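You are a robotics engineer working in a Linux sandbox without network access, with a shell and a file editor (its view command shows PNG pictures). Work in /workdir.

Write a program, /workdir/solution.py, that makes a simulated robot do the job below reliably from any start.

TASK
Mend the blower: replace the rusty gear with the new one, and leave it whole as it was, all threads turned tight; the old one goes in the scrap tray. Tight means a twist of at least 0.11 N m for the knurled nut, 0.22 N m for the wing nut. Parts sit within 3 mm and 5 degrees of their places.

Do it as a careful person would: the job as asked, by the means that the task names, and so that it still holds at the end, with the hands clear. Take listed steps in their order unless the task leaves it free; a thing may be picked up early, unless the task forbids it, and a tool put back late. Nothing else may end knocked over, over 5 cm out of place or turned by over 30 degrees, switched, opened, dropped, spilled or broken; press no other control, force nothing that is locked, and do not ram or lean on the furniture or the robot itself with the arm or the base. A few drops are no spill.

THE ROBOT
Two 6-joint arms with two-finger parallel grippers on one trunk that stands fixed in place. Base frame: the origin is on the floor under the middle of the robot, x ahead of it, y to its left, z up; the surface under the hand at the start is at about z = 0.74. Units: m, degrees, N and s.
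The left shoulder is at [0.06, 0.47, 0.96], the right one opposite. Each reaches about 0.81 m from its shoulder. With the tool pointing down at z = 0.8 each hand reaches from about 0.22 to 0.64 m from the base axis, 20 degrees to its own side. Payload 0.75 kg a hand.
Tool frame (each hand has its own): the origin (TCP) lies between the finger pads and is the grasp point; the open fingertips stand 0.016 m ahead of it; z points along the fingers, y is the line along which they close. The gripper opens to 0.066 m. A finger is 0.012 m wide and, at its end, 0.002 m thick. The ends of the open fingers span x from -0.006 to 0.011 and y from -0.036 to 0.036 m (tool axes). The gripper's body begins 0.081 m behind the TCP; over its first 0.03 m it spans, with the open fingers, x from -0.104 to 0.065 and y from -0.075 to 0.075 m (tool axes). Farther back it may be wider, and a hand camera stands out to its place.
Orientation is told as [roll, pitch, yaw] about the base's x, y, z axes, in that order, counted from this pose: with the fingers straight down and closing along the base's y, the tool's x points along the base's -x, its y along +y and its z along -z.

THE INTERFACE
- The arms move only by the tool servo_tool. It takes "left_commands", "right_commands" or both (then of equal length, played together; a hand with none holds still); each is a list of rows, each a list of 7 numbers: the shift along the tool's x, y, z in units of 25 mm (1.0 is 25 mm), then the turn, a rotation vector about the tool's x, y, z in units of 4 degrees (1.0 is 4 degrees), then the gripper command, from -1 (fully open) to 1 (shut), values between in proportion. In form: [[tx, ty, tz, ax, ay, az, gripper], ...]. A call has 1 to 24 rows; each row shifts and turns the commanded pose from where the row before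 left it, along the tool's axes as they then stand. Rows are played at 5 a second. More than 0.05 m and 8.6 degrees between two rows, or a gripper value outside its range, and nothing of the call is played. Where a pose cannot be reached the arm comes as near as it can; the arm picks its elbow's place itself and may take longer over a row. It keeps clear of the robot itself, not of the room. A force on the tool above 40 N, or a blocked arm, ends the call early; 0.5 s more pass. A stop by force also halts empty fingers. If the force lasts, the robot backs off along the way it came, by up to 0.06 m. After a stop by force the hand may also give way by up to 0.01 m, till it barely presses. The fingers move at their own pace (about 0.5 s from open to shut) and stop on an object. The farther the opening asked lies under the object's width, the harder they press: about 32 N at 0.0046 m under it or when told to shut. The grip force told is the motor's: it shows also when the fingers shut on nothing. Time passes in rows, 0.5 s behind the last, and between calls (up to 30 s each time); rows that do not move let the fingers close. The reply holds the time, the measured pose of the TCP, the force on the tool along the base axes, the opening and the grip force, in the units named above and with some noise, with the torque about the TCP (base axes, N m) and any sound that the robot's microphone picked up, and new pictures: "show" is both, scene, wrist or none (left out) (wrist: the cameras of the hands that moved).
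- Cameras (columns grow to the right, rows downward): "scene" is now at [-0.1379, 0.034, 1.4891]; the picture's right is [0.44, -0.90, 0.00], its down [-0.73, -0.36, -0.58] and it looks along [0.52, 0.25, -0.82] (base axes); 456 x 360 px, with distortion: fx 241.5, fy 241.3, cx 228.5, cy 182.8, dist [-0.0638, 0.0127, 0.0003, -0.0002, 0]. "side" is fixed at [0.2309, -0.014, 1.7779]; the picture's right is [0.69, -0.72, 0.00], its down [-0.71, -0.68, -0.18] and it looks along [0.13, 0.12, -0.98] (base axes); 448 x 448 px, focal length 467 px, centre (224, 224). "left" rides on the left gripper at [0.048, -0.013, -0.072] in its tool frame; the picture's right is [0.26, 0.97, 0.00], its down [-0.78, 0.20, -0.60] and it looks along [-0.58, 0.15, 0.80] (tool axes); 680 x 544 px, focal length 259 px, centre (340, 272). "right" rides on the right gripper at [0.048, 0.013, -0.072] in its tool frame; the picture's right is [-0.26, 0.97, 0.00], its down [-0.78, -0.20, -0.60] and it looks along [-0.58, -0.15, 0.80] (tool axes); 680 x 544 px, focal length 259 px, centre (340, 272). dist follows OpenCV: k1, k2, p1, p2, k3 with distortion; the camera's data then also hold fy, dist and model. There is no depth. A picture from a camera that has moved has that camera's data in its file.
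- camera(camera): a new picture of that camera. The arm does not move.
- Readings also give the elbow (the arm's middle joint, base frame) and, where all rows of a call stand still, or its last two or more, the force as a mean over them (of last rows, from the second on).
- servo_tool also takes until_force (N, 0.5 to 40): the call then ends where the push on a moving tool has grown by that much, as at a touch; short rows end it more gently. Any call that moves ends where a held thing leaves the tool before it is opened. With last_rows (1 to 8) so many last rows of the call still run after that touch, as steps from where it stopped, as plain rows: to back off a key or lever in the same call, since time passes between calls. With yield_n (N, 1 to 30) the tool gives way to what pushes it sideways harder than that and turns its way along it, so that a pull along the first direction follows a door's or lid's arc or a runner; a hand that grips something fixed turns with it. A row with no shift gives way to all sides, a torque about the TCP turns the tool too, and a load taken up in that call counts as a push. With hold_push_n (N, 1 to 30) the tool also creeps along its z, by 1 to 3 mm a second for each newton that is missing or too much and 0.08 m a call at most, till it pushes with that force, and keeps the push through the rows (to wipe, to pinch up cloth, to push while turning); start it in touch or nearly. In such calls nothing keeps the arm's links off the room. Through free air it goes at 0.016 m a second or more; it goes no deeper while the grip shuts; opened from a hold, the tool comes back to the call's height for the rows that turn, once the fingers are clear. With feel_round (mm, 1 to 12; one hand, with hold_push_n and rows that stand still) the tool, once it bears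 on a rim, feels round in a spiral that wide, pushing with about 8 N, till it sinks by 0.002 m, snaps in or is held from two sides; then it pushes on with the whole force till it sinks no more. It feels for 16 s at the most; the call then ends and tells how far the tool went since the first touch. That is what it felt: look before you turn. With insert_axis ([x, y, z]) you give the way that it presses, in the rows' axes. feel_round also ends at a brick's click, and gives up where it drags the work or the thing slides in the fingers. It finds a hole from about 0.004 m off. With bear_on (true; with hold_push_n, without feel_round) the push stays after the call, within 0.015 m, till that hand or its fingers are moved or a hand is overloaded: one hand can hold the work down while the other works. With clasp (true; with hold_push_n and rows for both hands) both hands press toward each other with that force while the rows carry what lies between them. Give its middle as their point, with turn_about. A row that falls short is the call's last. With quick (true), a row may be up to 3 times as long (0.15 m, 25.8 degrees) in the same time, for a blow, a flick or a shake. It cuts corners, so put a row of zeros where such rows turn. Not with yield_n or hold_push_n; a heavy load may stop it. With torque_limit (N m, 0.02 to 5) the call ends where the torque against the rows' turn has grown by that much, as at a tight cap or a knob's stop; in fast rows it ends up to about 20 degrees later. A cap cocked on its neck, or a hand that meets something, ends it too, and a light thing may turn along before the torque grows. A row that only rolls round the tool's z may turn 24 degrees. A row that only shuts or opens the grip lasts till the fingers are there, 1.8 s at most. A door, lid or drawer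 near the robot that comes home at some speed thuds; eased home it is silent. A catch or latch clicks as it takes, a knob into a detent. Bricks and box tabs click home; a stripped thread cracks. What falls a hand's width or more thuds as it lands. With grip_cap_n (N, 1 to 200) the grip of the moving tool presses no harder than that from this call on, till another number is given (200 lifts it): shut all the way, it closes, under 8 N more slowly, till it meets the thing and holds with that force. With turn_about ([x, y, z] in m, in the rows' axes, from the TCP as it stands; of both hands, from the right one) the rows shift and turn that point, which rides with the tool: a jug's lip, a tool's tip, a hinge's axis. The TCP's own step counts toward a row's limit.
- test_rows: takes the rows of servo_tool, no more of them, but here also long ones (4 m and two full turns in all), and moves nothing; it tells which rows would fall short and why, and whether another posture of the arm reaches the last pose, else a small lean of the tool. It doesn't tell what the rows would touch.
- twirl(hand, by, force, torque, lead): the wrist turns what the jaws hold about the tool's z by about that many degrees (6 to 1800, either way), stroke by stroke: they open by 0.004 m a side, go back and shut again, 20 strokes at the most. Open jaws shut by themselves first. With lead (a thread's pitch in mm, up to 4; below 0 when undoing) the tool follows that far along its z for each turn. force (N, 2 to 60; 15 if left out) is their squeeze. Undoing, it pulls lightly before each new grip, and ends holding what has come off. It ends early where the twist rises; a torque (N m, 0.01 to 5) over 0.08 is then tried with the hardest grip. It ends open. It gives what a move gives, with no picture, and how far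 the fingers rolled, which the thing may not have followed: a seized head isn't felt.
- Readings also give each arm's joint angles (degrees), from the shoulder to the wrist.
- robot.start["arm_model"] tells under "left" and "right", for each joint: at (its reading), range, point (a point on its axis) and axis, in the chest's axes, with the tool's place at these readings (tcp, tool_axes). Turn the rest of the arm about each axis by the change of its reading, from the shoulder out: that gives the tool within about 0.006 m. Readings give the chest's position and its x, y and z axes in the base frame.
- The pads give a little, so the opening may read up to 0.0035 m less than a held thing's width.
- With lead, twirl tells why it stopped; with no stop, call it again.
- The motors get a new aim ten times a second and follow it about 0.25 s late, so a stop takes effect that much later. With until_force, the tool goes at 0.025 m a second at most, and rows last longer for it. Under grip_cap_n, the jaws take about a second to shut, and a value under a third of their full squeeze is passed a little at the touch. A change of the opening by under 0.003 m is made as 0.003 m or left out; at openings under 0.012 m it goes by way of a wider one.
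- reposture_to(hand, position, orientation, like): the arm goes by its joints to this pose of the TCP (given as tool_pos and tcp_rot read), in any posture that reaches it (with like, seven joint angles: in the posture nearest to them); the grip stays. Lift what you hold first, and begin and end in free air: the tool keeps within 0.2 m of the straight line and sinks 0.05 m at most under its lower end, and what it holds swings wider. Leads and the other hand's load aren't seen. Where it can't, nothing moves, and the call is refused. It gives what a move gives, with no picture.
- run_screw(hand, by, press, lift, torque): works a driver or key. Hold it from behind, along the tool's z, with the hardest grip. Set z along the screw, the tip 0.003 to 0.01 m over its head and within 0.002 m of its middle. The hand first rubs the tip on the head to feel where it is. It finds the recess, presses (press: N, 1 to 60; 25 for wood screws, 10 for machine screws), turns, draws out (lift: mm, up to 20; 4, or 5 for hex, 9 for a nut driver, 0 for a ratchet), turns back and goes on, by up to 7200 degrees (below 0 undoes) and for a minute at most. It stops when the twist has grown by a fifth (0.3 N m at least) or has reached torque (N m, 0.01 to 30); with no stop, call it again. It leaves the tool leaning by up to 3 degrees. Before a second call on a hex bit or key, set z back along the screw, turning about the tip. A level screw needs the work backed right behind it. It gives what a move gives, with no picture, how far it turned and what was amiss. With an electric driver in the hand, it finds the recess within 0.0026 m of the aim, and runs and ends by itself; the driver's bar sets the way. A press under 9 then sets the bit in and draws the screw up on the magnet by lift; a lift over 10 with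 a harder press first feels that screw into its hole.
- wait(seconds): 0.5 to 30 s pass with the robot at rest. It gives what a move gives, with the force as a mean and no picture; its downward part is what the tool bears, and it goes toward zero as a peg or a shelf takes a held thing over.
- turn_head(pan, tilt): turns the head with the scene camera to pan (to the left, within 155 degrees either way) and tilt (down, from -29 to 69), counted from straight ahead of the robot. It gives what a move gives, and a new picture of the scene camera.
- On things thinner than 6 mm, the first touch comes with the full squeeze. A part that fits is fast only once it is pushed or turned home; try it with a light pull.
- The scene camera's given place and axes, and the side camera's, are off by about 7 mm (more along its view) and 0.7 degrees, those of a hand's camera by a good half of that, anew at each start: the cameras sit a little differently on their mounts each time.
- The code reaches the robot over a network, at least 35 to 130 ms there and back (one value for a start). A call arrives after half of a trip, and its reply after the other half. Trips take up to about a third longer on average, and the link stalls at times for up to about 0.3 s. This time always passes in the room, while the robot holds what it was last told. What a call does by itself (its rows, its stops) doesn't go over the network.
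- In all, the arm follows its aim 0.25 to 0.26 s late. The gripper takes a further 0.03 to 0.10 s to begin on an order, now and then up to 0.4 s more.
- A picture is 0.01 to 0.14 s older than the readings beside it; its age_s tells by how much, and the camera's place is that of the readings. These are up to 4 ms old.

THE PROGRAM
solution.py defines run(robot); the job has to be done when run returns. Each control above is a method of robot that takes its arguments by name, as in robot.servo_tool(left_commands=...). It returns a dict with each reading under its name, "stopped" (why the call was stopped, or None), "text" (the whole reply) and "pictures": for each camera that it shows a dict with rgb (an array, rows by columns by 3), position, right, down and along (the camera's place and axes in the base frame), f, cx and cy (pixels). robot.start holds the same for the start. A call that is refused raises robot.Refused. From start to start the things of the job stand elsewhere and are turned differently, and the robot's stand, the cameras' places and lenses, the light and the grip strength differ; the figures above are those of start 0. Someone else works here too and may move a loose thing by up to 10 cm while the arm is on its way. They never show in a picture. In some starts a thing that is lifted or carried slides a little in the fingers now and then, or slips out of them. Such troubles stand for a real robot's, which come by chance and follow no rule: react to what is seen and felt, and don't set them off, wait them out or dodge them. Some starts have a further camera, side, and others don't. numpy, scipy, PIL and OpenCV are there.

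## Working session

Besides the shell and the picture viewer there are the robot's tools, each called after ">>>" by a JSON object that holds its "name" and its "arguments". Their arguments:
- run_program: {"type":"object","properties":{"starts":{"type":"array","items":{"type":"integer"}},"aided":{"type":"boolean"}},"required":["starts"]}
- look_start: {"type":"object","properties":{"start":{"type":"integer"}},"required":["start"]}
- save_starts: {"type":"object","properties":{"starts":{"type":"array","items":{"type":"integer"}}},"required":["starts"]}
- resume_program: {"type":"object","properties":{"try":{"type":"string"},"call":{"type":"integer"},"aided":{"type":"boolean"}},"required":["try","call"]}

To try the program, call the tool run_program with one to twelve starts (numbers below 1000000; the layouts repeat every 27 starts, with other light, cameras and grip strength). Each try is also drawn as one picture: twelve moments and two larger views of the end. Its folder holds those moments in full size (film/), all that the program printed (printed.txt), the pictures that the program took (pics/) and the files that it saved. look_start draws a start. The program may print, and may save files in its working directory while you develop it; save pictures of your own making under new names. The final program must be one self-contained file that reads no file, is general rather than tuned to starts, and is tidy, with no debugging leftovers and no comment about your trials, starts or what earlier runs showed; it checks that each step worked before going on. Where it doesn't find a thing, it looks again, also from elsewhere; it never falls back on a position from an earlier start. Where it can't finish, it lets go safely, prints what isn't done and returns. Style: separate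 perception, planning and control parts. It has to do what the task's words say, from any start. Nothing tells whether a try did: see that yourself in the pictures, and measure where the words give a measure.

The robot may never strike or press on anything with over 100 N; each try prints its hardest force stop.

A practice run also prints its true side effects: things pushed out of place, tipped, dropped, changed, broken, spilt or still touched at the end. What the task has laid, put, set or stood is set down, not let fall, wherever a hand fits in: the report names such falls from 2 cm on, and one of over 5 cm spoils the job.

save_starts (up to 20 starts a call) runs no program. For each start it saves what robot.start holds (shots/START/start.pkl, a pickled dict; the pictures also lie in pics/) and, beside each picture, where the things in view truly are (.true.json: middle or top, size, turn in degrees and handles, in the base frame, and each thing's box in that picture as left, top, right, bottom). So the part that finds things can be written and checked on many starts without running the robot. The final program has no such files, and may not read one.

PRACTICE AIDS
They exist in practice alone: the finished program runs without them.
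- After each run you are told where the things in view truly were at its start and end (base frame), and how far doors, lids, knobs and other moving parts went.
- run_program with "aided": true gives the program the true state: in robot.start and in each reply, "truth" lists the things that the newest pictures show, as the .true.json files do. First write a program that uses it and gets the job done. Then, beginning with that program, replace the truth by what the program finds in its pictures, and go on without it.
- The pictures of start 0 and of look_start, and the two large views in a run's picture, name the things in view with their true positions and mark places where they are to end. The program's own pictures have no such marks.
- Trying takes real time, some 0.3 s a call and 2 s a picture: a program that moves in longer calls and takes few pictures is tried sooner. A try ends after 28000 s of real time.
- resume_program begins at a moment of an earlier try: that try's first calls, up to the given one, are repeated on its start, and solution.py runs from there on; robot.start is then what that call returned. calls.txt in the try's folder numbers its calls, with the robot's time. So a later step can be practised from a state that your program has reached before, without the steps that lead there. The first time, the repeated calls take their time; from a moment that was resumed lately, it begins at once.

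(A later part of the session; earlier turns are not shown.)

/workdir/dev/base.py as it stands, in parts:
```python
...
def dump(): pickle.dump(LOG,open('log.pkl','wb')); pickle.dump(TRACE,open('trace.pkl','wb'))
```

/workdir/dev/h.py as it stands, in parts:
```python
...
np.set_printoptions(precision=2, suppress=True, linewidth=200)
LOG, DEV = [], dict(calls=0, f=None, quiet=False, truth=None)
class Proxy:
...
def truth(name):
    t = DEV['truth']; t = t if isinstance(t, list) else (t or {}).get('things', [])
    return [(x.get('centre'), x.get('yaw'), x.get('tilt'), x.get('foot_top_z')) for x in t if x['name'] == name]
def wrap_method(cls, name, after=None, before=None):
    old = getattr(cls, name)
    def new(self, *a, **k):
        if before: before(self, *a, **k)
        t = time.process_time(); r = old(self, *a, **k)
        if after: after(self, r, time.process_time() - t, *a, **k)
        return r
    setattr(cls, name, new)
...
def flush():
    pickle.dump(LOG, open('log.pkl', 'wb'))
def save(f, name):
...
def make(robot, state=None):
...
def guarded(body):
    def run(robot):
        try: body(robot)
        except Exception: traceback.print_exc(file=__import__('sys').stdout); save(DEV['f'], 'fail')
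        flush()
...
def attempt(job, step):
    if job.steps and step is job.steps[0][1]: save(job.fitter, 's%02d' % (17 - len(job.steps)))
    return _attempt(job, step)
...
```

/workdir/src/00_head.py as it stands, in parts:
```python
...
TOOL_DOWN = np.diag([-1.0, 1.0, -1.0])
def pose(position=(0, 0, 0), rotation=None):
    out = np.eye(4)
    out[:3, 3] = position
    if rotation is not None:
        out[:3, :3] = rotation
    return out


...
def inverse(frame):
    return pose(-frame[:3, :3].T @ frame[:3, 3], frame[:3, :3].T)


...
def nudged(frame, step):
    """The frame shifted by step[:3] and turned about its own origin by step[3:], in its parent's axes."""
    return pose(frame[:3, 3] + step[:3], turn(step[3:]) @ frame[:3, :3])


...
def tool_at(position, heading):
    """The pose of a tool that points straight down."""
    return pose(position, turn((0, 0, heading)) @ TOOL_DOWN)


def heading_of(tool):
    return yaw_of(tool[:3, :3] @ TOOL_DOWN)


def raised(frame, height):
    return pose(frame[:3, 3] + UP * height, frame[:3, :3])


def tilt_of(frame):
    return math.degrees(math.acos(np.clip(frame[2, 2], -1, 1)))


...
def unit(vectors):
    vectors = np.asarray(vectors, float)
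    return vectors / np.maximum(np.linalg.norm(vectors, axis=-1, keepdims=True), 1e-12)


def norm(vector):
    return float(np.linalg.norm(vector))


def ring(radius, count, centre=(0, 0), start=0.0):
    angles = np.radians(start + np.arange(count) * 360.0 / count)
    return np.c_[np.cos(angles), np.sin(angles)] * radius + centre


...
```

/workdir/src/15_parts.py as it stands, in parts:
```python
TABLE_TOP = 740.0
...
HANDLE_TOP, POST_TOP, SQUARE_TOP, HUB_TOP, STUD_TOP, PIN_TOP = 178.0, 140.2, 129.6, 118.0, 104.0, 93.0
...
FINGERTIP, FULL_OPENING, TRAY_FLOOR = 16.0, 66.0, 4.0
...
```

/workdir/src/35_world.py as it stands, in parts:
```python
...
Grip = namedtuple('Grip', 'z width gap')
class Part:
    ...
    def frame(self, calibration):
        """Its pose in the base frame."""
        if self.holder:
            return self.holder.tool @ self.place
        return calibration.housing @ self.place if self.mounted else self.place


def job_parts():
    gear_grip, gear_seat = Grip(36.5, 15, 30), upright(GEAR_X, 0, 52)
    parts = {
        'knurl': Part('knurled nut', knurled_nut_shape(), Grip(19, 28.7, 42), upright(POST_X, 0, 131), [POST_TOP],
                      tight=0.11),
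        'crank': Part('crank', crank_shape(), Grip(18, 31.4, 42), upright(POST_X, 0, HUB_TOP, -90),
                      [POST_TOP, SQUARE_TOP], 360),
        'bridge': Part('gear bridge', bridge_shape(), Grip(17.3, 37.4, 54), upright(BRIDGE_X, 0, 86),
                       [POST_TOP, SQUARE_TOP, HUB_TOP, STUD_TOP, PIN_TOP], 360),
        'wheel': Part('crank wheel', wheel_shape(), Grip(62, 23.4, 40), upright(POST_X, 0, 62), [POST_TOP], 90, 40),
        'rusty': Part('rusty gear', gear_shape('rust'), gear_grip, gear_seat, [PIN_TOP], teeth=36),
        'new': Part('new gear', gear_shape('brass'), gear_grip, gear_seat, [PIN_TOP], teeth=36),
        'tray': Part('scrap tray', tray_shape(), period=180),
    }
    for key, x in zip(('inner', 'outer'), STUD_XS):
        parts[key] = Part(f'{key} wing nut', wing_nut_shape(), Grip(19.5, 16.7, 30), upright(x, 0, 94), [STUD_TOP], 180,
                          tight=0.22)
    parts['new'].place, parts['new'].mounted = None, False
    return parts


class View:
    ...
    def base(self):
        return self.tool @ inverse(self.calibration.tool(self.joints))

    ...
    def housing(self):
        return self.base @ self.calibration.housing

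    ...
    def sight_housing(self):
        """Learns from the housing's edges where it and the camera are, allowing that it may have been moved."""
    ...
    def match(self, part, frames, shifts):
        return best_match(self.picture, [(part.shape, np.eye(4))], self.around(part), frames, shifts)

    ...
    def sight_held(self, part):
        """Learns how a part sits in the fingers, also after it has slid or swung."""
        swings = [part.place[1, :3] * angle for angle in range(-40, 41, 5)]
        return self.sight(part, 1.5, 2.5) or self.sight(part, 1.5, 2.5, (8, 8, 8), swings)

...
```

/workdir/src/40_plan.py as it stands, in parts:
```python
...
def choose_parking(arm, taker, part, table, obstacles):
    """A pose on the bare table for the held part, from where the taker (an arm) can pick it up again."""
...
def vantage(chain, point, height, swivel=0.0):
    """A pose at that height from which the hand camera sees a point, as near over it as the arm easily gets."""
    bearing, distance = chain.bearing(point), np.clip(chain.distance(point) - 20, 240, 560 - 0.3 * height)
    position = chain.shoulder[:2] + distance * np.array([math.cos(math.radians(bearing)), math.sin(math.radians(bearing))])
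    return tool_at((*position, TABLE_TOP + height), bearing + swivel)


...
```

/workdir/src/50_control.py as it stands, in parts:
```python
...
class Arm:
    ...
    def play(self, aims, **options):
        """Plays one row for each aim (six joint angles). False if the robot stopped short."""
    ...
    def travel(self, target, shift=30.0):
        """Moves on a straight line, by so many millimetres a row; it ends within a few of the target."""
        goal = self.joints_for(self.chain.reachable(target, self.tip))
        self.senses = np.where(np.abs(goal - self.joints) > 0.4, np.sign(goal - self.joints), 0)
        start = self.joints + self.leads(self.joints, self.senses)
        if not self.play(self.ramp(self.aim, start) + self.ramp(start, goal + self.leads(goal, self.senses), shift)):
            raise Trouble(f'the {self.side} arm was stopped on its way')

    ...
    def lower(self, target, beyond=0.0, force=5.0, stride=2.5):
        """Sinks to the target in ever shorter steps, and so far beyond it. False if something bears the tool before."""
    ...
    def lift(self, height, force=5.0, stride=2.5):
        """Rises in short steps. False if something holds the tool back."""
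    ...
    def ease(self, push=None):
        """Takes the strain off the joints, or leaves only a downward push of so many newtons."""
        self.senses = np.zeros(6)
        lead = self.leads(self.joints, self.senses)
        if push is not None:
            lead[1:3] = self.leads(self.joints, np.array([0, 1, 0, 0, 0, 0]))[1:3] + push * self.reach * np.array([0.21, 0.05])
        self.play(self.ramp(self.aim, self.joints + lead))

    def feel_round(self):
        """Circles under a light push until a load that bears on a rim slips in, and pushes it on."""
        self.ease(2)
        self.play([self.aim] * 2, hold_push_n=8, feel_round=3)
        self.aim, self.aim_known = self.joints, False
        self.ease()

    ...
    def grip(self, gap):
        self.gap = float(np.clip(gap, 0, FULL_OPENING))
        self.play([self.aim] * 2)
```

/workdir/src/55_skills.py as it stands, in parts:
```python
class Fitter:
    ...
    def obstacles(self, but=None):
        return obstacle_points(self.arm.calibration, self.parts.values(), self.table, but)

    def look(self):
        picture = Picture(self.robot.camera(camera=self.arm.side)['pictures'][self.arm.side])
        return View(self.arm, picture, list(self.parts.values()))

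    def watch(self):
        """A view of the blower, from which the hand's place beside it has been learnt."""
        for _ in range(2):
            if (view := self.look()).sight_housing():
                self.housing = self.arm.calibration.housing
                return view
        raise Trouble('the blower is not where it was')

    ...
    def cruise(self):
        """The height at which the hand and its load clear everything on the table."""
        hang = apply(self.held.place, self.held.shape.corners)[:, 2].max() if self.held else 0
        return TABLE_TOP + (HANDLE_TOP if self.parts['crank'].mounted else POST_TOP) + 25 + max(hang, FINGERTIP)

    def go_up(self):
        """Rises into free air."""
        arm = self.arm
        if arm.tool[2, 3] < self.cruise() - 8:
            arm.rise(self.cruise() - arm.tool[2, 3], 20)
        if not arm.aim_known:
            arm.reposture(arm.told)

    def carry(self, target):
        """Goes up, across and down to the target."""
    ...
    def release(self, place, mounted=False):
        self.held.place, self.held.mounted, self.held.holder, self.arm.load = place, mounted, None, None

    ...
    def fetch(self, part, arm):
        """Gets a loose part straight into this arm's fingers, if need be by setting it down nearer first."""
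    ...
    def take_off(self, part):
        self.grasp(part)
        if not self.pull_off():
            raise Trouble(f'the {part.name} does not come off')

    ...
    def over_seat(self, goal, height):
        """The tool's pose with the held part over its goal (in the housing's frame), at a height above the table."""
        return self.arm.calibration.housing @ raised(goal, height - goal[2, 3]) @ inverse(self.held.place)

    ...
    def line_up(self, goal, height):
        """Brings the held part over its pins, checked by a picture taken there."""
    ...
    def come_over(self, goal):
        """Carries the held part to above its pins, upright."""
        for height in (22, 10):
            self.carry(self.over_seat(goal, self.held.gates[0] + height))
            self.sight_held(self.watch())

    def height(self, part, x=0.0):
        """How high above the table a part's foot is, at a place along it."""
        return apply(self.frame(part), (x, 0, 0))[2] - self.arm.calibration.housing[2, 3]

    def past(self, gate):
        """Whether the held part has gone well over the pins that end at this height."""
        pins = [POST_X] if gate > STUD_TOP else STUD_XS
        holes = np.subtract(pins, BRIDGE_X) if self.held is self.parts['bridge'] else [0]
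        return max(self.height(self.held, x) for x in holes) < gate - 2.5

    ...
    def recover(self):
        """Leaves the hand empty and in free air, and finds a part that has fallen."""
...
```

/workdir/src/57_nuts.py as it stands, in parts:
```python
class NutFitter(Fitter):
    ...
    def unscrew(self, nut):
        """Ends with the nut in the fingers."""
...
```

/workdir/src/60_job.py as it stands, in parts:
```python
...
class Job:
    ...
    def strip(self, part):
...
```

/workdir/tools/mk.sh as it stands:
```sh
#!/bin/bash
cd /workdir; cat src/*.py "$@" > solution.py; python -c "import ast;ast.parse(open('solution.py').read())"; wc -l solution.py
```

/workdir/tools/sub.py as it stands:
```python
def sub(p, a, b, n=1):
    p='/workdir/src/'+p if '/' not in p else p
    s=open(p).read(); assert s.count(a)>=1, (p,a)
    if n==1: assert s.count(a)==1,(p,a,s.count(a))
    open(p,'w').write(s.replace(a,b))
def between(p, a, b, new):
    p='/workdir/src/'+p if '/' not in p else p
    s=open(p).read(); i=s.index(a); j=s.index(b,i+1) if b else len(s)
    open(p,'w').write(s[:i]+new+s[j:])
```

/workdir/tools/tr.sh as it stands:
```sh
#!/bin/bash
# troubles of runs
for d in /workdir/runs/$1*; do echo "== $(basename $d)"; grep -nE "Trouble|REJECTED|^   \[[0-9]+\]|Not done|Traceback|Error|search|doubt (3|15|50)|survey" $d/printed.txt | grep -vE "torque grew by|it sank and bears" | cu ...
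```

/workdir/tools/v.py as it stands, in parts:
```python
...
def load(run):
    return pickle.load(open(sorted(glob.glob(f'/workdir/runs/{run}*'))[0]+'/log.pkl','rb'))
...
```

View /workdir/out/a.png

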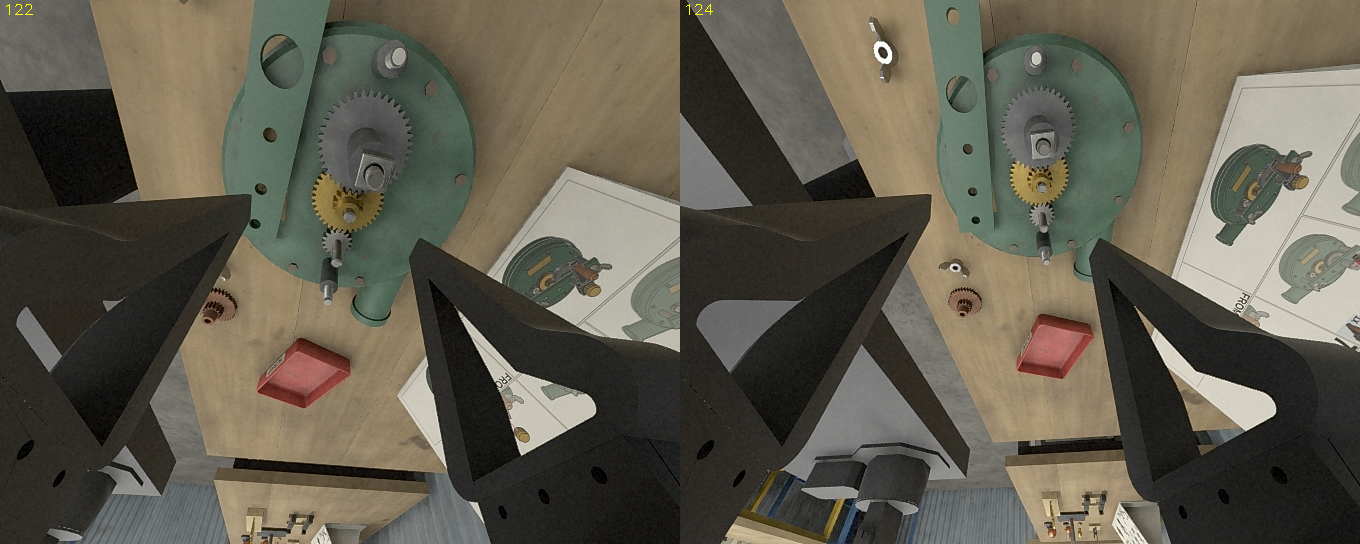

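```bash
cd /workdir; PYTHONPATH=tools python - <<'E'
from sub import *
sub('dev/h.py',"LOG, DEV = [],","""import builtins
TRACE = open('trace.txt', 'w'); PLAYS = []
def print(*a, **k):
    builtins.print(*a, file=TRACE, flush=True)
    if a and str(a[0]).startswith(('Trouble', 'Not done', 'Traceback', 'RESULT')): builtins.print(*a)
LOG, DEV = [],""")
sub('dev/h.py',"traceback.print_exc(file=__import__('sys').stdout)","print(traceback.format_exc())")
sub('dev/h.py',"    pickle.dump(LOG, open('log.pkl', 'wb'))","    pickle.dump(LOG, open('log.pkl', 'wb')); pickle.dump(PLAYS, open('plays.pkl', 'wb'))")
open('dev/h.py','a').write('''def b_play(A, aims, **k): DEV['p0'] = (A.aim.copy(), A.joints.copy())
def a_play(A, r, t, aims, **k):
    PLAYS.append(dict(call=DEV['calls'], side=A.side, aim0=DEV['p0'][0], q0=DEV['p0'][1], aims=np.array(aims), q=A.joints.copy(), force=A.force, torque=A.torque, ok=r, opt=k, load=A.load and A.load.name,
                      by=[fr.name for fr in traceback.extract_stack(limit=7) if fr.name != 'new']))
wrap_method(Arm, 'play', a_play, b_play)
''')
sub('15_parts.py' if False else '35_world.py',"Grip(36.5, 15, 30)","Grip(38, 15, 30)")
E
sed -i 's/printed.txt/trace.txt/' tools/tr.sh
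cat > dev/w4.py <<'E'
def raster(A, push, js, amp, lines=8, rows=3):
    A.ease(push); base = A.aim.copy(); aims = []
    for i in range(lines):
        for r in range(1, rows + 1):
            a = base.copy(); s = (-1) ** i
            a[js[0]] += amp[0] * s * (2 * r / rows - 1); a[js[1]] += amp[1] * (2 * (i + r / rows) / lines - 1); a[5] += 1.5 * math.sin(len(aims) * 0.8)
            aims.append(a)
    first = base.copy(); first[js[0]] -= amp[0]; first[js[1]] -= amp[1]
    return [first, first] + aims + [base]
def variant(f, v):
    A = f.arm
    if v == 0: A.feel_round()
    if v == 1:
        A.ease(2); A.play([A.aim] * 2, hold_push_n=2, feel_round=3); A.aim, A.aim_known = A.joints, False; A.ease()
    if v == 2: A.play(raster(A, 3, (0, 4), (0.42, 0.9)))
    if v == 3: A.play(raster(A, 3, (3, 4), (0.9, 0.9)))
    if v == 4:
        A.play(raster(A, 1, (0, 4), (0.42, 0.9), 7)[1:-1], hold_push_n=2); A.aim, A.aim_known = A.joints, False; A.ease()
def crank_trials(f, job, rng):
    crank, A = f.parts['crank'], f.arm
    order = list(rng.permutation(5)) + list(rng.permutation(5))
    for v in order:
        try:
            if not crank.holder:
                f.fetch(crank, A); f.come_over(crank.seat)
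            goal = crank.seat; a = rng.uniform(0, 6.28); gate = SQUARE_TOP
            aside = pose((1.0 * math.cos(a), 1.0 * math.sin(a), 0)) @ goal
            f.line_up(aside, gate + 3.5)
            passed = A.lower(f.over_seat(aside, gate - 5), 0, 4, 2); f.sight_held(f.watch())
            h0 = inverse(A.calibration.housing) @ f.frame(crank)
            if not f.past(gate):
                variant(f, v); z1 = f.height(crank)
                A.lower(f.over_seat(goal, gate - 6), 0, 4, 2); f.sight_held(f.watch())
            h = inverse(A.calibration.housing) @ f.frame(crank)
            print('TRIAL v', v if h0[2, 3] > gate - 2.5 else -1, 'from', h0[:3, 3].round(1), 'to', h[:3, 3].round(1), 'past', f.past(gate), 'tilt %.1f swing %.1f' % (tilt_of(h), tilt_of(TOOL_DOWN @ crank.place[:3, :3])))
            A.lift(gate + 6 - f.height(crank), 16)
            if tilt_of(TOOL_DOWN @ crank.place[:3, :3]) > 7: f.recover()
        except (Trouble, f.robot.Refused) as t:
            print('Trouble', t); job.attempt(f.recover)
    job.attempt(f.recover)
def drop(f, part, rng, goal):
    A = f.arm; f.go_up(); f.look().sight_held(part)
    above = goal @ inverse(part.place); above = raised(above, f.cruise() - above[2, 3]); s = rng.uniform(0.15, 0.95)
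    here = A.tool; target = tool_at(here[:3, 3] + s * (above[:3, 3] - here[:3, 3]), heading_of(here))
    axis = np.r_[ring(1, 1, start=rng.uniform(0, 360))[0], 0] * rng.uniform(0, 30)
    A.travel(nudged(target, np.r_[0, 0, 0, axis])); frame = f.frame(part)
    A.gap = FULL_OPENING; d = unit(above[:3, 3] - here[:3, 3]) * 60
    try: A.travel(nudged(A.tool, np.r_[d[:2], 0, 0, 0, 0]))
    except Trouble: pass
    f.release(None); A.grip(FULL_OPENING); f.go_up(); i0 = len(LOG); point = frame[:3, 3]
    for sw in (-70, 70, 0):
        f.carry(vantage(A.chain, point, 240, sw)); v = f.look()
        if sw == 0: v.sight_housing()
    name = 'wing nut' if 'wing' in part.name else part.name
    t = sorted(truth(name), key=lambda x: norm(np.array(x[0][:2]) * 1000 - point[:2]))
    if t:
        c = np.array(t[0][0]) * 1000
        for sw in (-60, 60):
            f.carry(vantage(A.chain, c, max(c[2] - TABLE_TOP + 120, 175 if norm(c[:2] - f.housing[:2, 3]) < 170 else 0), sw)); f.look()
    print('DROP', part.name, 'views', i0, len(LOG), 'from', (inverse(f.housing) @ frame)[:3, 3].round(), 'base', point.round(), 'tool tilt %.0f' % norm(axis), t[:1])
    LOG[i0]['drop'] = dict(name=[k for k, p in f.parts.items() if p is part][0], frame=frame, n=len(LOG) - i0, truth=t[:1])
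def drops(f, job, rng):
    A = f.arm
    for key in ('inner', 'outer', 'bridge', 'wheel', 'rusty', 'new', 'crank', 'knurl'):
        part = f.parts[key]
        try:
            if part.mounted:
                f.unscrew(part) if part.tight else f.take_off(part)
                goal = choose_parking(A, A, part, f.table, f.obstacles())
            else:
                f.fetch(part, A); goal = A.calibration.housing @ part.seat
            drop(f, part, rng, goal)
        except (Trouble, f.robot.Refused, TypeError) as t:
            print('Trouble', key, t); f.fallen = None; job.ATTEMPTS = 1; job.attempt(f.recover); f.fallen = None
        flush()
@guarded
def run(robot):
    f = make(robot); job = DEV['job']; job.ATTEMPTS = 3
    rng = np.random.default_rng(int(abs(robot.start['left_tool_pos'][0]) * 1e5 + abs(robot.start['right_tool_pos'][1]) * 1e4))
    for name, step in job.steps[:3]: job.attempt(step)
    crank_trials(f, job, rng)
    drops(f, job, rng)
E
tools/mk.sh dev/h.py dev/w4.py
```

```text
2137 solution.py
```

>>> {"name": "run_program", "arguments": {"starts": [1,2,6,7,9,11,14,15,16,17,18,19], "aided": true}}

```text
start 1: the program ran to its end; ended at 1287 s after 1096 calls; force stops 0; side effects: fb knob on the floor; fb gear old was dropped, not set down; fb bridge was dropped, not set down; fb knob was dropped, not set down; fb crank was dropped, not set down; fb wheel was dropped, not set down; picture: runs/055_start1/film.png
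truly, at the start (base frame, m): blower housing middle [0.413, 0.098, 0.81], turned -98.0 degrees; new gear middle [0.458, 0.306, 0.757], turned 156.0 degrees; crank wheel middle [0.421, 0.157, 0.836], turned -98.0 degrees; gear bridge middle [0.417, 0.125, 0.83], turned -98.0 degrees; crank middle [0.383, 0.162, 0.886], turned 172.0 degrees; knurled nut middle [0.421, 0.157, 0.879], turned -98.0 degrees; wing nut middle [0.428, 0.203, 0.846], turned -98.0 degrees; wing nut middle [0.405, 0.048, 0.846], turned -98.0 degrees; rusty gear middle [0.415, 0.117, 0.808], turned -98.0 degrees; tray top [0.433, -0.192, 0.744], turned -66.0 degrees; scrap tray middle [0.433, -0.192, 0.754], turned -66.0 degrees
truly, at the end (base frame, m): blower housing middle [0.413, 0.098, 0.81], turned -98.0 degrees; new gear middle [0.444, 0.307, 0.756], turned 44.0 degrees; crank wheel middle [0.554, 0.309, 0.774], turned -132.0 degrees; gear bridge middle [0.517, 0.386, 0.744], turned -102.0 degrees; crank middle [0.359, 0.354, 0.755], turned -149.0 degrees; knurled nut middle [-0.297, 0.266, 0.015], turned 47.0 degrees; wing nut middle [0.478, 0.246, 0.747], turned 139.0 degrees; wing nut middle [0.343, 0.235, 0.752], turned -154.0 degrees; rusty gear middle [0.465, 0.362, 0.757], turned -102.0 degrees; tray top [0.433, -0.192, 0.744], turned -66.0 degrees; scrap tray middle [0.433, -0.192, 0.754], turned -66.0 degrees
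Trouble knurl the left arm was stopped on its way

start 2: the program ran to its end; ended at 1192 s after 1009 calls; force stops 4, the hardest at 42 N; side effects: fb gear old was dropped, not set down; picture: runs/055_start2/film.png
truly, at the start (base frame, m): blower housing middle [0.433, 0.096, 0.81], turned -91.0 degrees; new gear middle [0.287, 0.276, 0.757], turned -43.0 degrees; crank wheel middle [0.433, 0.156, 0.836], turned -91.0 degrees; gear bridge middle [0.433, 0.124, 0.83], turned -91.0 degrees; crank middle [0.395, 0.156, 0.886], turned 179.0 degrees; knurled nut middle [0.433, 0.156, 0.879], turned -91.0 degrees; wing nut middle [0.434, 0.202, 0.846], turned -91.0 degrees; wing nut middle [0.432, 0.046, 0.846], turned -91.0 degrees; rusty gear middle [0.433, 0.115, 0.808], turned -91.0 degrees; tray top [0.359, -0.24, 0.744], turned -87.0 degrees; scrap tray middle [0.359, -0.24, 0.754], turned -87.0 degrees
truly, at the end (base frame, m): blower housing middle [0.433, 0.096, 0.81], turned -91.0 degrees; new gear middle [0.287, 0.276, 0.757], turned -43.0 degrees; crank wheel middle [0.479, 0.288, 0.766], turned -23.0 degrees; gear bridge middle [0.472, 0.283, 0.744], turned -32.0 degrees; crank middle [0.466, 0.342, 0.769], turned 134.0 degrees; knurled nut middle [0.389, 0.26, 0.748], turned -101.0 degrees; wing nut middle [0.546, 0.164, 0.747], turned 42.0 degrees; wing nut middle [0.618, 0.328, 0.747], turned 148.0 degrees; rusty gear middle [0.563, 0.264, 0.756], turned -43.0 degrees; tray top [0.359, -0.24, 0.744], turned -87.0 degrees; scrap tray middle [0.359, -0.24, 0.754], turned -87.0 degrees
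Trouble new the hand did not get down to the new gear
Trouble crank the hand did not get down to the crank

start 6: the program ran to its end; ended at 1233 s after 992 calls; force stops 0; side effects: fb wheel is still touched; fb gear old was dropped, not set down; fb wheel was dropped, not set down; fb bridge was dropped, not set down; fb gear new was dropped, not set down; fb knob was dropped, not set down; picture: runs/055_start6/film.png
truly, at the start (base frame, m): blower housing middle [0.356, 0.198, 0.81], turned -135.0 degrees; new gear middle [0.407, 0.453, 0.757], turned -46.0 degrees; crank wheel middle [0.398, 0.241, 0.836], turned -135.0 degrees; gear bridge middle [0.376, 0.218, 0.83], turned -135.0 degrees; crank middle [0.371, 0.267, 0.886], turned 135.0 degrees; knurled nut middle [0.398, 0.241, 0.879], turned -135.0 degrees; wing nut middle [0.431, 0.273, 0.846], turned -135.0 degrees; wing nut middle [0.321, 0.162, 0.846], turned -135.0 degrees; rusty gear middle [0.37, 0.212, 0.808], turned -135.0 degrees; tray top [0.33, -0.084, 0.744], turned -65.0 degrees; scrap tray middle [0.33, -0.084, 0.754], turned -65.0 degrees
truly, at the end (base frame, m): blower housing middle [0.356, 0.198, 0.81], turned -135.0 degrees; new gear middle [0.397, 0.367, 0.758], turned 41.0 degrees; crank wheel middle [0.171, 0.503, 0.748], turned -169.0 degrees; gear bridge middle [0.327, 0.41, 0.755], turned -106.0 degrees; crank middle [0.306, 0.375, 0.769], turned -166.0 degrees; knurled nut middle [0.412, 0.348, 0.755], turned 164.0 degrees; wing nut middle [0.458, 0.356, 0.747], turned 26.0 degrees; wing nut middle [0.341, 0.34, 0.747], turned -104.0 degrees; rusty gear middle [0.377, 0.4, 0.756], turned 17.0 degrees; tray top [0.33, -0.084, 0.744],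 turned -65.0 degrees; blower leaflet middle [0.709, 0.212, 0.873], turned -91.0 degrees
Trouble crank the crank is not where it was

start 7: the program ran to its end; ended at 1388 s after 1158 calls; force stops 0; side effects: fb gear old was dropped, not set down; fb bridge was dropped, not set down; fb wheel was dropped, not set down; fb knob was dropped, not set down; fb crank was dropped, not set down; picture: runs/055_start7/film.png
truly, at the start (base frame, m): blower housing middle [0.44, 0.034, 0.81], turned -95.0 degrees; new gear middle [0.49, 0.247, 0.757], turned -107.0 degrees; crank wheel middle [0.445, 0.094, 0.836], turned -95.0 degrees; gear bridge middle [0.443, 0.062, 0.83], turned -95.0 degrees; crank middle [0.408, 0.098, 0.886], turned 175.0 degrees; knurled nut middle [0.445, 0.094, 0.879], turned -95.0 degrees; wing nut middle [0.449, 0.14, 0.846], turned -95.0 degrees; wing nut middle [0.436, -0.015, 0.846], turned -95.0 degrees; rusty gear middle [0.442, 0.054, 0.808], turned -95.0 degrees; tray top [0.476, -0.242, 0.744], turned -79.0 degrees; scrap tray middle [0.476, -0.242, 0.754], turned -79.0 degrees; blower leaflet middle [0.708, 0.156, 0.873], turned -81.0 degrees
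truly, at the end (base frame, m): blower housing middle [0.441, 0.034, 0.81], turned -95.0 degrees; new gear middle [0.48, 0.025, 0.806], turned 171.0 degrees; crank wheel middle [0.413, 0.262, 0.774], turned -103.0 degrees; gear bridge middle [0.444, 0.394, 0.744], turned -94.0 degrees; crank middle [0.365, 0.174, 0.755], turned -140.0 degrees; knurled nut middle [0.382, 0.23, 0.748], turned -112.0 degrees; wing nut middle [0.524, 0.206, 0.752], turned 105.0 degrees; wing nut middle [0.292, 0.168, 0.747], turned -25.0 degrees; rusty gear middle [0.449, 0.218, 0.757], turned -85.0 degrees; tray top [0.476, -0.242, 0.744], turned -79.0 degrees; blower leaflet middle [0.708, 0.156, 0.873], turned -81.0 degrees; scrap tray middle [0.476, -0.242, 0.754], turned -79.0 degrees

start 9: the program ran to its end; ended at 1195 s after 1015 calls; force stops 0; side effects: fb gear old was dropped, not set down; fb wheel was dropped, not set down; fb gear new was dropped, not set down; fb crank was dropped, not set down; fb bridge was dropped, not set down; fb knob was dropped, not set down; picture: runs/055_start9/film.png
truly, at the start (base frame, m): blower housing middle [0.388, 0.087, 0.81], turned -109.0 degrees; new gear middle [0.406, 0.339, 0.757], turned 108.0 degrees; crank wheel middle [0.407, 0.144, 0.836], turned -109.0 degrees; gear bridge middle [0.397, 0.114, 0.83], turned -109.0 degrees; crank middle [0.371, 0.157, 0.886], turned 161.0 degrees; knurled nut middle [0.407, 0.144, 0.879], turned -109.0 degrees; wing nut middle [0.423, 0.187, 0.846], turned -109.0 degrees; wing nut middle [0.371, 0.04, 0.846], turned -109.0 degrees; rusty gear middle [0.394, 0.106, 0.808], turned -109.0 degrees; tray top [0.401, -0.21, 0.744], turned -89.0 degrees; scrap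 tray middle [0.401, -0.21, 0.754], turned -89.0 degrees
truly, at the end (base frame, m): blower housing middle [0.387, 0.087, 0.81], turned -109.0 degrees; new gear middle [0.365, 0.256, 0.756], turned 26.0 degrees; crank wheel middle [0.466, 0.293, 0.759], turned 53.0 degrees; gear bridge middle [0.469, 0.383, 0.744], turned -111.0 degrees; crank middle [0.539, 0.163, 0.755], turned -64.0 degrees; knurled nut middle [0.314, 0.12, 0.798], turned 5.0 degrees; wing nut middle [0.436, 0.282, 0.747], turned 165.0 degrees; wing nut middle [0.519, 0.393, 0.747], turned 169.0 degrees; rusty gear middle [0.35, 0.304, 0.756], turned 132.0 degrees; tray top [0.401, -0.21, 0.744], turned -89.0 degrees; scrap tray middle [0.401, -0.21, 0.754], turned -89.0 degrees; blower leaflet middle [0.72, 0.212, 0.873], turned -101.0 degrees

start 11: the program ran to its end; ended at 1280 s after 1100 calls; force stops 4, the hardest at 43 N; side effects: fb gear old was dropped, not set down; picture: runs/055_start11/film.png
truly, at the start (base frame, m): blower housing middle [0.419, 0.138, 0.81], turned -39.0 degrees; new gear middle [0.416, 0.411, 0.757], turned -157.0 degrees; crank wheel middle [0.373, 0.175, 0.836], turned -39.0 degrees; gear bridge middle [0.397, 0.155, 0.83], turned -39.0 degrees; crank middle [0.349, 0.146, 0.886], turned -129.0 degrees; knurled nut middle [0.373, 0.175, 0.879], turned -39.0 degrees; wing nut middle [0.337, 0.204, 0.846], turned -39.0 degrees; wing nut middle [0.458, 0.106, 0.846], turned -39.0 degrees; rusty gear middle [0.404, 0.15, 0.808], turned -39.0 degrees; tray top [0.423, -0.139, 0.744], turned -59.0 degrees; scrap tray middle [0.423, -0.139, 0.754], turned -59.0 degrees
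truly, at the end (base frame, m): blower housing middle [0.419, 0.138, 0.81], turned -39.0 degrees; new gear middle [0.414, 0.317, 0.756], turned -161.0 degrees; crank wheel middle [0.476, 0.406, 0.78], turned 8.0 degrees; gear bridge middle [0.509, 0.424, 0.744], turned -32.0 degrees; crank middle [0.515, 0.234, 0.769], turned -24.0 degrees; knurled nut middle [0.384, 0.318, 0.748], turned 126.0 degrees; wing nut middle [0.332, 0.255, 0.754], turned 129.0 degrees; wing nut middle [0.474, 0.168, 0.797], turned -147.0 degrees; rusty gear middle [0.459, 0.319, 0.757], turned -41.0 degrees; tray top [0.423, -0.139, 0.744], turned -59.0 degrees; blower leaflet middle [0.741, 0.112, 0.873], turned -86.0 degrees
Trouble knurl the hand did not get down to the knurled nut

start 14: the program ran to its end; ended at 1203 s after 1033 calls; force stops 0; side effects: fb gear old was dropped, not set down; fb wheel was dropped, not set down; fb crank was dropped, not set down; fb knob was dropped, not set down; picture: runs/055_start14/film.png
truly, at the start (base frame, m): blower housing middle [0.379, 0.092, 0.81], turned -108.0 degrees; new gear middle [0.304, 0.327, 0.757], turned -175.0 degrees; crank wheel middle [0.397, 0.149, 0.836], turned -108.0 degrees; gear bridge middle [0.387, 0.119, 0.83], turned -108.0 degrees; crank middle [0.361, 0.161, 0.886], turned 162.0 degrees; knurled nut middle [0.397, 0.149, 0.879], turned -108.0 degrees; wing nut middle [0.412, 0.193, 0.846], turned -108.0 degrees; wing nut middle [0.363, 0.045, 0.846], turned -108.0 degrees; rusty gear middle [0.385, 0.111, 0.808], turned -108.0 degrees; tray top [0.4, -0.247, 0.744], turned -116.0 degrees; scrap tray middle [0.4, -0.247, 0.754], turned -116.0 degrees; blower leaflet middle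 [0.648, 0.221, 0.873], turned -94.0 degrees
truly, at the end (base frame, m): blower housing middle [0.378, 0.092, 0.81], turned -108.0 degrees; new gear middle [0.358, 0.17, 0.806], turned -179.0 degrees; crank wheel middle [0.284, 0.257, 0.759], turned -165.0 degrees; gear bridge middle [0.343, 0.237, 0.744], turned -138.0 degrees; crank middle [0.463, 0.257, 0.755], turned -105.0 degrees; knurled nut middle [0.396, 0.175, 0.8], turned 76.0 degrees; wing nut middle [0.484, 0.179, 0.747], turned -113.0 degrees; wing nut middle [0.327, 0.313, 0.753], turned 67.0 degrees; rusty gear middle [0.331, 0.28, 0.769], turned -141.0 degrees; tray top [0.4, -0.247, 0.744], turned -116.0 degrees; blower leaflet middle [0.648, 0.221, 0.873], turned -94.0 degrees; scrap tray middle [0.4, -0.247, 0.754], turned -116.0 degrees

start 15: the program ran to its end; ended at 1185 s after 964 calls; force stops 8, the hardest at 50 N; side effects: fb gear old was dropped, not set down; picture: runs/055_start15/film.png
truly, at the start (base frame, m): blower housing middle [0.407, 0.135, 0.81], turned -137.0 degrees; new gear middle [0.319, 0.451, 0.757], turned 25.0 degrees; crank wheel middle [0.451, 0.176, 0.836], turned -137.0 degrees; gear bridge middle [0.427, 0.154, 0.83], turned -137.0 degrees; crank middle [0.425, 0.204, 0.886], turned 133.0 degrees; knurled nut middle [0.451, 0.176, 0.879], turned -137.0 degrees; wing nut middle [0.484, 0.208, 0.846], turned -137.0 degrees; wing nut middle [0.371, 0.101, 0.846], turned -137.0 degrees; rusty gear middle [0.421, 0.148, 0.808], turned -137.0 degrees; tray top [0.311, -0.13, 0.744], turned -95.0 degrees; scrap tray middle [0.311, -0.13, 0.754], turned -95.0 degrees; blower leaflet middle [0.764, 0.248, 0.873], turned -86.0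 degrees
truly, at the end (base frame, m): blower housing middle [0.407, 0.135, 0.81], turned -137.0 degrees; new gear middle [0.313, 0.316, 0.764], turned 124.0 degrees; crank wheel middle [0.517, 0.282, 0.759], turned -57.0 degrees; gear bridge middle [0.458, 0.354, 0.759], turned -116.0 degrees; crank middle [0.349, 0.327, 0.769], turned 166.0 degrees; knurled nut middle [0.511, 0.393, 0.748], turned -69.0 degrees; wing nut middle [0.55, 0.467, 0.747], turned -17.0 degrees; wing nut middle [0.53, 0.259, 0.747], turned 176.0 degrees; rusty gear middle [0.397, 0.278, 0.756], turned 100.0 degrees; tray top [0.311, -0.13, 0.744], turned -95.0 degrees; blower leaflet middle [0.764, 0.248, 0.873], turned -86.0 degrees
Trouble crank the hand did not get down to the crank

start 16: the program ran to its end; ended at 1075 s after 983 calls; force stops 3, the hardest at 52 N; side effects: none; picture: runs/055_start16/film.png
truly, at the start (base frame, m): blower housing middle [0.367, 0.015, 0.81], turned -109.0 degrees; new gear middle [0.394, 0.238, 0.757], turned -130.0 degrees; crank wheel middle [0.387, 0.072, 0.836], turned -109.0 degrees; gear bridge middle [0.377, 0.042, 0.83], turned -109.0 degrees; crank middle [0.351, 0.084, 0.886], turned 161.0 degrees; knurled nut middle [0.387, 0.072, 0.879], turned -109.0 degrees; wing nut middle [0.402, 0.115, 0.846], turned -109.0 degrees; wing nut middle [0.351, -0.032, 0.846], turned -109.0 degrees; rusty gear middle [0.374, 0.034, 0.808], turned -109.0 degrees; tray top [0.371, -0.244, 0.744], turned -74.0 degrees; scrap tray middle [0.371, -0.244, 0.754], turned -74.0 degrees
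truly, at the end (base frame, m): blower housing middle [0.364, 0.02, 0.81], turned -111.0 degrees; new gear middle [0.379, 0.196, 0.757], turned -130.0 degrees; crank wheel middle [0.385, 0.076, 0.836], turned -109.0 degrees; gear bridge middle [0.374, 0.046, 0.83], turned -111.0 degrees; crank middle [0.415, 0.319, 0.755], turned 169.0 degrees; knurled nut middle [0.306, 0.28, 0.748], turned 68.0 degrees; wing nut middle [0.291, 0.264, 0.747], turned 129.0 degrees; wing nut middle [0.346, -0.027, 0.85], turned 9.0 degrees; rusty gear middle [0.37, 0.038, 0.808], turned -111.0 degrees; tray top [0.371, -0.244, 0.744], turned -74.0 degrees; scrap tray middle [0.371, -0.244, 0.754], turned -74.0 degrees; blower leaflet middle [0.662, 0.054, 0.873], turned -89.0 degrees
Trouble outer the left arm was stopped on its way
Trouble bridge the left arm was stopped on its way
Trouble: the gear bridge slipped out of the fingers.
Trouble wheel the left arm was stopped on its way
Trouble: the crank wheel slipped out of the fingers.
Trouble rusty the hand did not get down to the rusty gear
Trouble knurl the hand did not get down to the knurled nut

start 17: the program ran to its end; ended at 1230 s after 1029 calls; force stops 5, the hardest at 46 N; side effects: fb gear old was dropped, not set down; picture: runs/055_start17/film.png
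truly, at the start (base frame, m): blower housing middle [0.386, 0.233, 0.81], turned -125.0 degrees; new gear middle [0.42, 0.531, 0.757], turned 38.0 degrees; crank wheel middle [0.42, 0.282, 0.836], turned -125.0 degrees; gear bridge middle [0.402, 0.256, 0.83], turned -125.0 degrees; crank middle [0.389, 0.304, 0.886], turned 145.0 degrees; knurled nut middle [0.42, 0.282, 0.879], turned -125.0 degrees; wing nut middle [0.447, 0.32, 0.846], turned -125.0 degrees; wing nut middle [0.358, 0.192, 0.846], turned -125.0 degrees; rusty gear middle [0.397, 0.249, 0.808], turned -125.0 degrees; tray top [0.443, -0.046, 0.744], turned -120.0 degrees
truly, at the end (base frame, m): blower housing middle [0.387, 0.233, 0.81], turned -125.0 degrees; new gear middle [0.39, 0.389, 0.766], turned 7.0 degrees; crank wheel middle [0.403, 0.556, 0.774], turned -125.0 degrees; gear bridge middle [0.362, 0.4, 0.754], turned -149.0 degrees; crank middle [0.489, 0.386, 0.769], turned 59.0 degrees; knurled nut middle [0.384, 0.441, 0.748], turned 31.0 degrees; wing nut middle [0.435, 0.37, 0.747], turned 176.0 degrees; wing nut middle [0.343, 0.138, 0.754], turned -87.0 degrees; rusty gear middle [0.37, 0.292, 0.806], turned -125.0 degrees; tray top [0.443, -0.046, 0.744], turned -120.0 degrees; blower leaflet middle [0.739, 0.24, 0.873], turned -88.0 degrees
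Trouble knurl the hand did not get down to the knurled nut

start 18: the program ran to its end; ended at 1305 s after 1045 calls; force stops 1, the hardest at 40 N; side effects: fb gear old was dropped, not set down; picture: runs/055_start18/film.png
truly, at the start (base frame, m): blower housing middle [0.468, 0.163, 0.81], turned -59.0 degrees; new gear middle [0.354, 0.397, 0.757], turned -22.0 degrees; crank wheel middle [0.437, 0.215, 0.836], turned -59.0 degrees; gear bridge middle [0.454, 0.187, 0.83], turned -59.0 degrees; crank middle [0.405, 0.195, 0.886], turned -149.0 degrees; knurled nut middle [0.437, 0.215, 0.879], turned -59.0 degrees; wing nut middle [0.414, 0.254, 0.846], turned -59.0 degrees; wing nut middle [0.493, 0.12, 0.846], turned -59.0 degrees; rusty gear middle [0.458, 0.18, 0.808], turned -59.0 degrees; tray top [0.336, -0.171, 0.744], turned -125.0 degrees; scrap tray middle [0.336, -0.171, 0.754], turned -125.0 degrees
truly, at the end (base frame, m): blower housing middle [0.468, 0.163, 0.81], turned -59.0 degrees; new gear middle [0.311, 0.449, 0.757], turned 17.0 degrees; crank wheel middle [0.302, 0.283, 0.774], turned -89.0 degrees; gear bridge middle [0.445, 0.492, 0.744], turned -13.0 degrees; crank middle [0.487, 0.433, 0.769], turned 180.0 degrees; knurled nut middle [0.453, 0.241, 0.798], turned 120.0 degrees; wing nut middle [0.419, 0.354, 0.752], turned -179.0 degrees; wing nut middle [0.247, 0.309, 0.747], turned -10.0 degrees; rusty gear middle [0.325, 0.245, 0.756], turned -150.0 degrees; tray top [0.336, -0.171, 0.744], turned -125.0 degrees; blower leaflet middle [0.773, 0.226, 0.873], turned -98.0 degrees; scrap tray middle [0.336, -0.171, 0.754], turned -125.0 degrees
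Trouble crank the hand did not get down to the crank

start 19: the program ran to its end; ended at 1151 s after 1017 calls; force stops 2, the hardest at 43 N; side effects: fb gear old was dropped, not set down; picture: runs/055_start19/film.png
truly, at the start (base frame, m): blower housing middle [0.426, 0.062, 0.81], turned -76.0 degrees; new gear middle [0.286, 0.335, 0.757], turned 74.0 degrees; crank wheel middle [0.411, 0.12, 0.836], turned -76.0 degrees; gear bridge middle [0.419, 0.089, 0.83], turned -76.0 degrees; crank middle [0.374, 0.11, 0.886], turned -166.0 degrees; knurled nut middle [0.411, 0.12, 0.879], turned -76.0 degrees; wing nut middle [0.4, 0.164, 0.846], turned -76.0 degrees; wing nut middle [0.439, 0.013, 0.846], turned -76.0 degrees; rusty gear middle [0.421, 0.08, 0.808], turned -76.0 degrees; tray top [0.368, -0.252, 0.744], turned -124.0 degrees; scrap tray middle [0.368, -0.252, 0.754], turned -124.0 degrees
truly, at the end (base frame, m): blower housing middle [0.426, 0.062, 0.81], turned -76.0 degrees; new gear middle [0.31, 0.134, 0.756], turned 99.0 degrees; crank wheel middle [0.532, 0.197, 0.762], turned -30.0 degrees; gear bridge middle [0.488, 0.215, 0.744], turned -34.0 degrees; crank middle [0.287, 0.209, 0.769], turned -132.0 degrees; knurled nut middle [0.401, 0.292, 0.748], turned 90.0 degrees; wing nut middle [0.339, 0.232, 0.747], turned -91.0 degrees; wing nut middle [0.558, 0.283, 0.747], turned -122.0 degrees; rusty gear middle [0.477, 0.214, 0.761], turned -24.0 degrees; tray top [0.368, -0.252, 0.744], turned -124.0 degrees; blower leaflet middle [0.692, 0.093, 0.873], turned -84.0 degrees; scrap tray middle [0.368, -0.252, 0.754], turned -124.0 degrees
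Trouble crank the hand did not get down to the crank
Trouble knurl the hand did not get down to the knurled nut
```

```bash
cd /workdir; for v in -1 0 1 2 3 4; do echo "v=$v: $(grep -h "TRIAL v $v " runs/055*/trace.txt | wc -l) trials, past $(grep -h "TRIAL v $v " runs/055*/trace.txt | grep -c 'past True'); swings: $(grep -h "TRIAL v $v " runs/055*/trace.txt | awk '{printf "%s%s ", $NF, ($(NF-4)=="True"?"":"x")}')"; done; grep -H "TRIAL.*past False" runs/055*/trace.txt | sed 's/runs.055_//; s/.trace.txt//' | cut -c1-120 | sort -k3,3 | head -40
```

```text
v=-1: 17 trials, past 17; swings: 2.3 2.2 1.9 1.1 2.0 1.2 0.8 3.9 4.0 1.4 1.2 1.1 1.4 1.8 0.4 6.6 1.2 
v=0: 20 trials, past 16; swings: 3.5 2.6 15.5 1.9 2.0 1.8 2.4 2.1 4.3 2.0x 3.0x 3.9x 2.4 2.4 2.8 2.0 0.8x 2.4 1.2 2.7 
v=1: 22 trials, past 19; swings: 7.7 1.5 0.9 1.4 0.6 12.4 2.0 2.9 1.3x 2.9 4.2 6.1 1.3 3.3 2.3 2.4 2.0 1.8x 0.7 1.2 1.0 2.5x 
v=2: 20 trials, past 5; swings: 2.2x 2.1x 1.9x 1.1x 1.1x 2.1 1.2x 0.4 4.4x 2.1x 3.0x 9.6x 4.4x 2.3 2.2x 2.1 1.1x 0.8x 1.2 1.2x 
v=3: 22 trials, past 10; swings: 2.3 2.6 1.0x 1.4x 2.0x 7.1 0.9x 1.1x 0.4x 4.1x 1.1x 3.0x 4.6x 1.5 1.0 3.5x 1.8 1.6 1.8 18.0 11.7x 2.9 
v=4: 19 trials, past 2; swings: 2.5x 0.6x 1.3x 2.0 0.6x 0.7x 4.5 1.1x 3.0x 6.5x 0.8x 3.4x 1.6x 2.1x 1.8x 1.8x 0.7x 1.3x 1.2x 
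start17:TRIAL v 0 from [-38.9   1.5 130.6] to [-37.4   0.1 130.2] past False tilt 1.7 swing 2.0
start17:TRIAL v 0 from [-42.3   1.7 129.8] to [-39.   2. 130.] past False tilt 3.0 swing 3.0
start18:TRIAL v 0 from [-38.9   0.9 130.5] to [-37.6   0.2 130.7] past False tilt 2.5 swing 3.9
start6:TRIAL v 0 from [-42.3   0.5 130.3] to [-42.5  -1.2 129.7] past False tilt 0.5 swing 0.8
start17:TRIAL v 1 from [-41.1   0.4 130.4] to [-41.1   0.1 129.4] past False tilt 1.3 swing 1.3
start6:TRIAL v 1 from [-38.6   0.7 130.3] to [-41.4   0.1 130.1] past False tilt 0.4 swing 1.8
start9:TRIAL v 1 from [-39.4   2.1 128.2] to [-41.7   1.2 128.1] past False tilt 2.2 swing 2.5
start11:TRIAL v 2 from [-39.1   0.2 129.2] to [-38.6   0.6 129.4] past False tilt 0.6 swing 1.1
start11:TRIAL v 2 from [-39.1  -0.9 129.1] to [-39.4  -0.3 129.1] past False tilt 0.6 swing 1.9
start14:TRIAL v 2 from [-38.8   1.9 128.8] to [-38.9   1.3 128.8] past False tilt 0.3 swing 1.1
start15:TRIAL v 2 from [-41.1   1.7 129.7] to [-42.    2.7 130.2] past False tilt 3.4 swing 1.2
start16:TRIAL v 2 from [-38.8   1.1 129.5] to [-36.   -3.9 129.2] past False tilt 0.4 swing 4.4
start17:TRIAL v 2 from [-40.6   3.  130.6] to [-41.    3.9 130.3] past False tilt 2.3 swing 2.1
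start17:TRIAL v 2 from [-41.1  -0.3 129.4] to [-40.7   2.8 129.8] past False tilt 1.3 swing 3.0
start18:TRIAL v 2 from [-39.7  -1.2 129.2] to [-39.3  -3.  129. ] past False tilt 3.4 swing 9.6
start19:TRIAL v 2 from [-37.6   1.4 130.6] to [-35.4  -0.5 129.4] past False tilt 5.8 swing 4.4
start1:TRIAL v 2 from [-36.1   0.6 130.8] to [-35.5  -1.6 130.6] past False tilt 1.1 swing 2.2
start1:TRIAL v 2 from [-38.4   0.5 130.9] to [-36.7  -2.2 130.6] past False tilt 2.0 swing 2.1
start2:TRIAL v 2 from [-38.5   0.7 130. ] to [-37.5   0.7 130.2] past False tilt 1.0 swing 2.2
start7:TRIAL v 2 from [-37.8   0.1 129.2] to [-36.3   0.1 129.4] past False tilt 0.6 swing 0.8
start7:TRIAL v 2 from [-39.    0.9 128.9] to [-39.6  -0.7 128.6] past False tilt 1.5 swing 1.1
start9:TRIAL v 2 from [-39.    0.2 129.2] to [-35.8  -2.7 129.2] past False tilt 0.4 swing 1.2
start11:TRIAL v 3 from [-39.4   0.6 128.9] to [-38.3  -0.1 129.2] past False tilt 0.7 swing 1.0
start11:TRIAL v 3 from [-40.3   0.5 129. ] to [-39.1  -0.4 129.2] past False tilt 0.1 swing 1.4
start14:TRIAL v 3 from [-39.6  -0.9 129.1] to [-39.3   1.3 129.3] past False tilt 2.1 swing 2.0
start15:TRIAL v 3 from [-40.8   2.  129.4] to [-40.1   2.1 129.5] past False tilt 0.4 swing 0.9
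start15:TRIAL v 3 from [-41.3   0.8 129.4] to [-40.1   2.3 129.7] past False tilt 1.9 swing 1.1
start16:TRIAL v 3 from [-38.6   0.6 129.6] to [-39.5   1.  129.6] past False tilt 1.7 swing 0.4
start16:TRIAL v 3 from [-39.5  -0.9 128.4] to [-39.4  -3.7 128.5] past False tilt 0.1 swing 4.1
start17:TRIAL v 3 from [-39.3  -1.  129.4] to [-39.4  -0.2 129.5] past False tilt 0.6 swing 3.0
start17:TRIAL v 3 from [-41.8   1.1 130.7] to [-44.8   1.3 130.8] past False tilt 3.0 swing 1.1
start18:TRIAL v 3 from [-40.    1.2 130.5] to [-38.1   0.7 130.6] past False tilt 0.5 swing 4.6
start19:TRIAL v 3 from [-39.6   1.3 129.9] to [-38.    0.9 130.1] past False tilt 1.7 swing 3.5
start7:TRIAL v 3 from [-40.4   0.8 131.6] to [-40.6   2.9 131.6] past False tilt 14.3 swing 11.7
start11:TRIAL v 4 from [-39.    0.2 129.2] to [-39.4  -1.4 128.7] past False tilt 1.5 swing 0.6
start11:TRIAL v 4 from [-39.4  -0.3 129.3] to [-39.6  -1.4 129.2] past False tilt 0.8 swing 1.3
start15:TRIAL v 4 from [-39.2   1.5 129.2] to [-40.7   1.4 129.4] past False tilt 0.5 swing 0.6
start16:TRIAL v 4 from [-40.4   1.  129.4] to [-38.1  -1.4 129.3] past False tilt 0.7 swing 0.7
start17:TRIAL v 4 from [-39.1   0.6 130.4] to [-40.7   1.7 130.7] past False tilt 1.6 swing 1.1
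start17:TRIAL v 4 from [-39.2  -0.3 129.6] to [-38.7   1.2 129.7] past False tilt 1.5 swing 3.0
```

```bash
cd /workdir; python - <<'E'
import glob,re,collections
D=collections.defaultdict(list)
for d in sorted(glob.glob('runs/055*')):
    for l in open(d+'/trace.txt'):
        m=re.match(r'DROP (.*) views.*tool tilt (\d+) \[(.*)\]$',l.strip())
        if m:
            t=eval(m[3]) if m[3] else None
            D[m[1].replace('inner ','').replace('outer ','')].append('%s>%s@%d'%(m[2],t[2],t[3][0]*1000-740) if t else '?')
for k,v in D.items(): print(k,' '.join(sorted(v,key=lambda s:int(s.split('>')[0]) if s!='?' else 0)))
E
```

```text
wing nut 1>97@-8 1>101@-8 1>0@0 4>101@-8 4>101@-7 5>16@-4 5>114@-7 5>114@-7 6>0@0 8>114@-7 10>114@-7 11>96@42 12>0@50 15>101@-8 15>101@-8 19>114@-7 20>87@-8 21>101@-8 21>0@0 22>17@-4 22>101@-7 25>0@0 25>114@-7
gear bridge 1>0@0 3>0@0 7>147@0 7>10@8 12>180@0 12>90@0 15>11@0 15>15@0 16>0@0 21>21@0 29>180@0
crank wheel 0>86@-4 0>0@0 5>8@-2 7>110@-20 12>0@0 15>13@-3 19>110@-20 19>11@-1 20>103@-15 22>126@-40 25>103@-19
rusty gear 5>127@-16 8>0@50 10>126@-23 11>11@0 19>112@-19 22>0@0 23>126@-23 24>10@-2 27>20@5 27>127@-21 28>127@-24
new gear 1>0@50 7>126@-23 9>4@50 10>27@-4 13>0@0 18>0@0 21>180@0 22>127@-21 22>126@-19 23>0@50 28>99@-15
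crank 2>87@-8 4>0@0 8>87@-8 16>0@0 17>87@-8 18>87@-8 26>87@-8
knurled nut 5>180@0 6>180@0 12>0@50 21>10@48 22>90@-2 27>180@50 30>0@0
```

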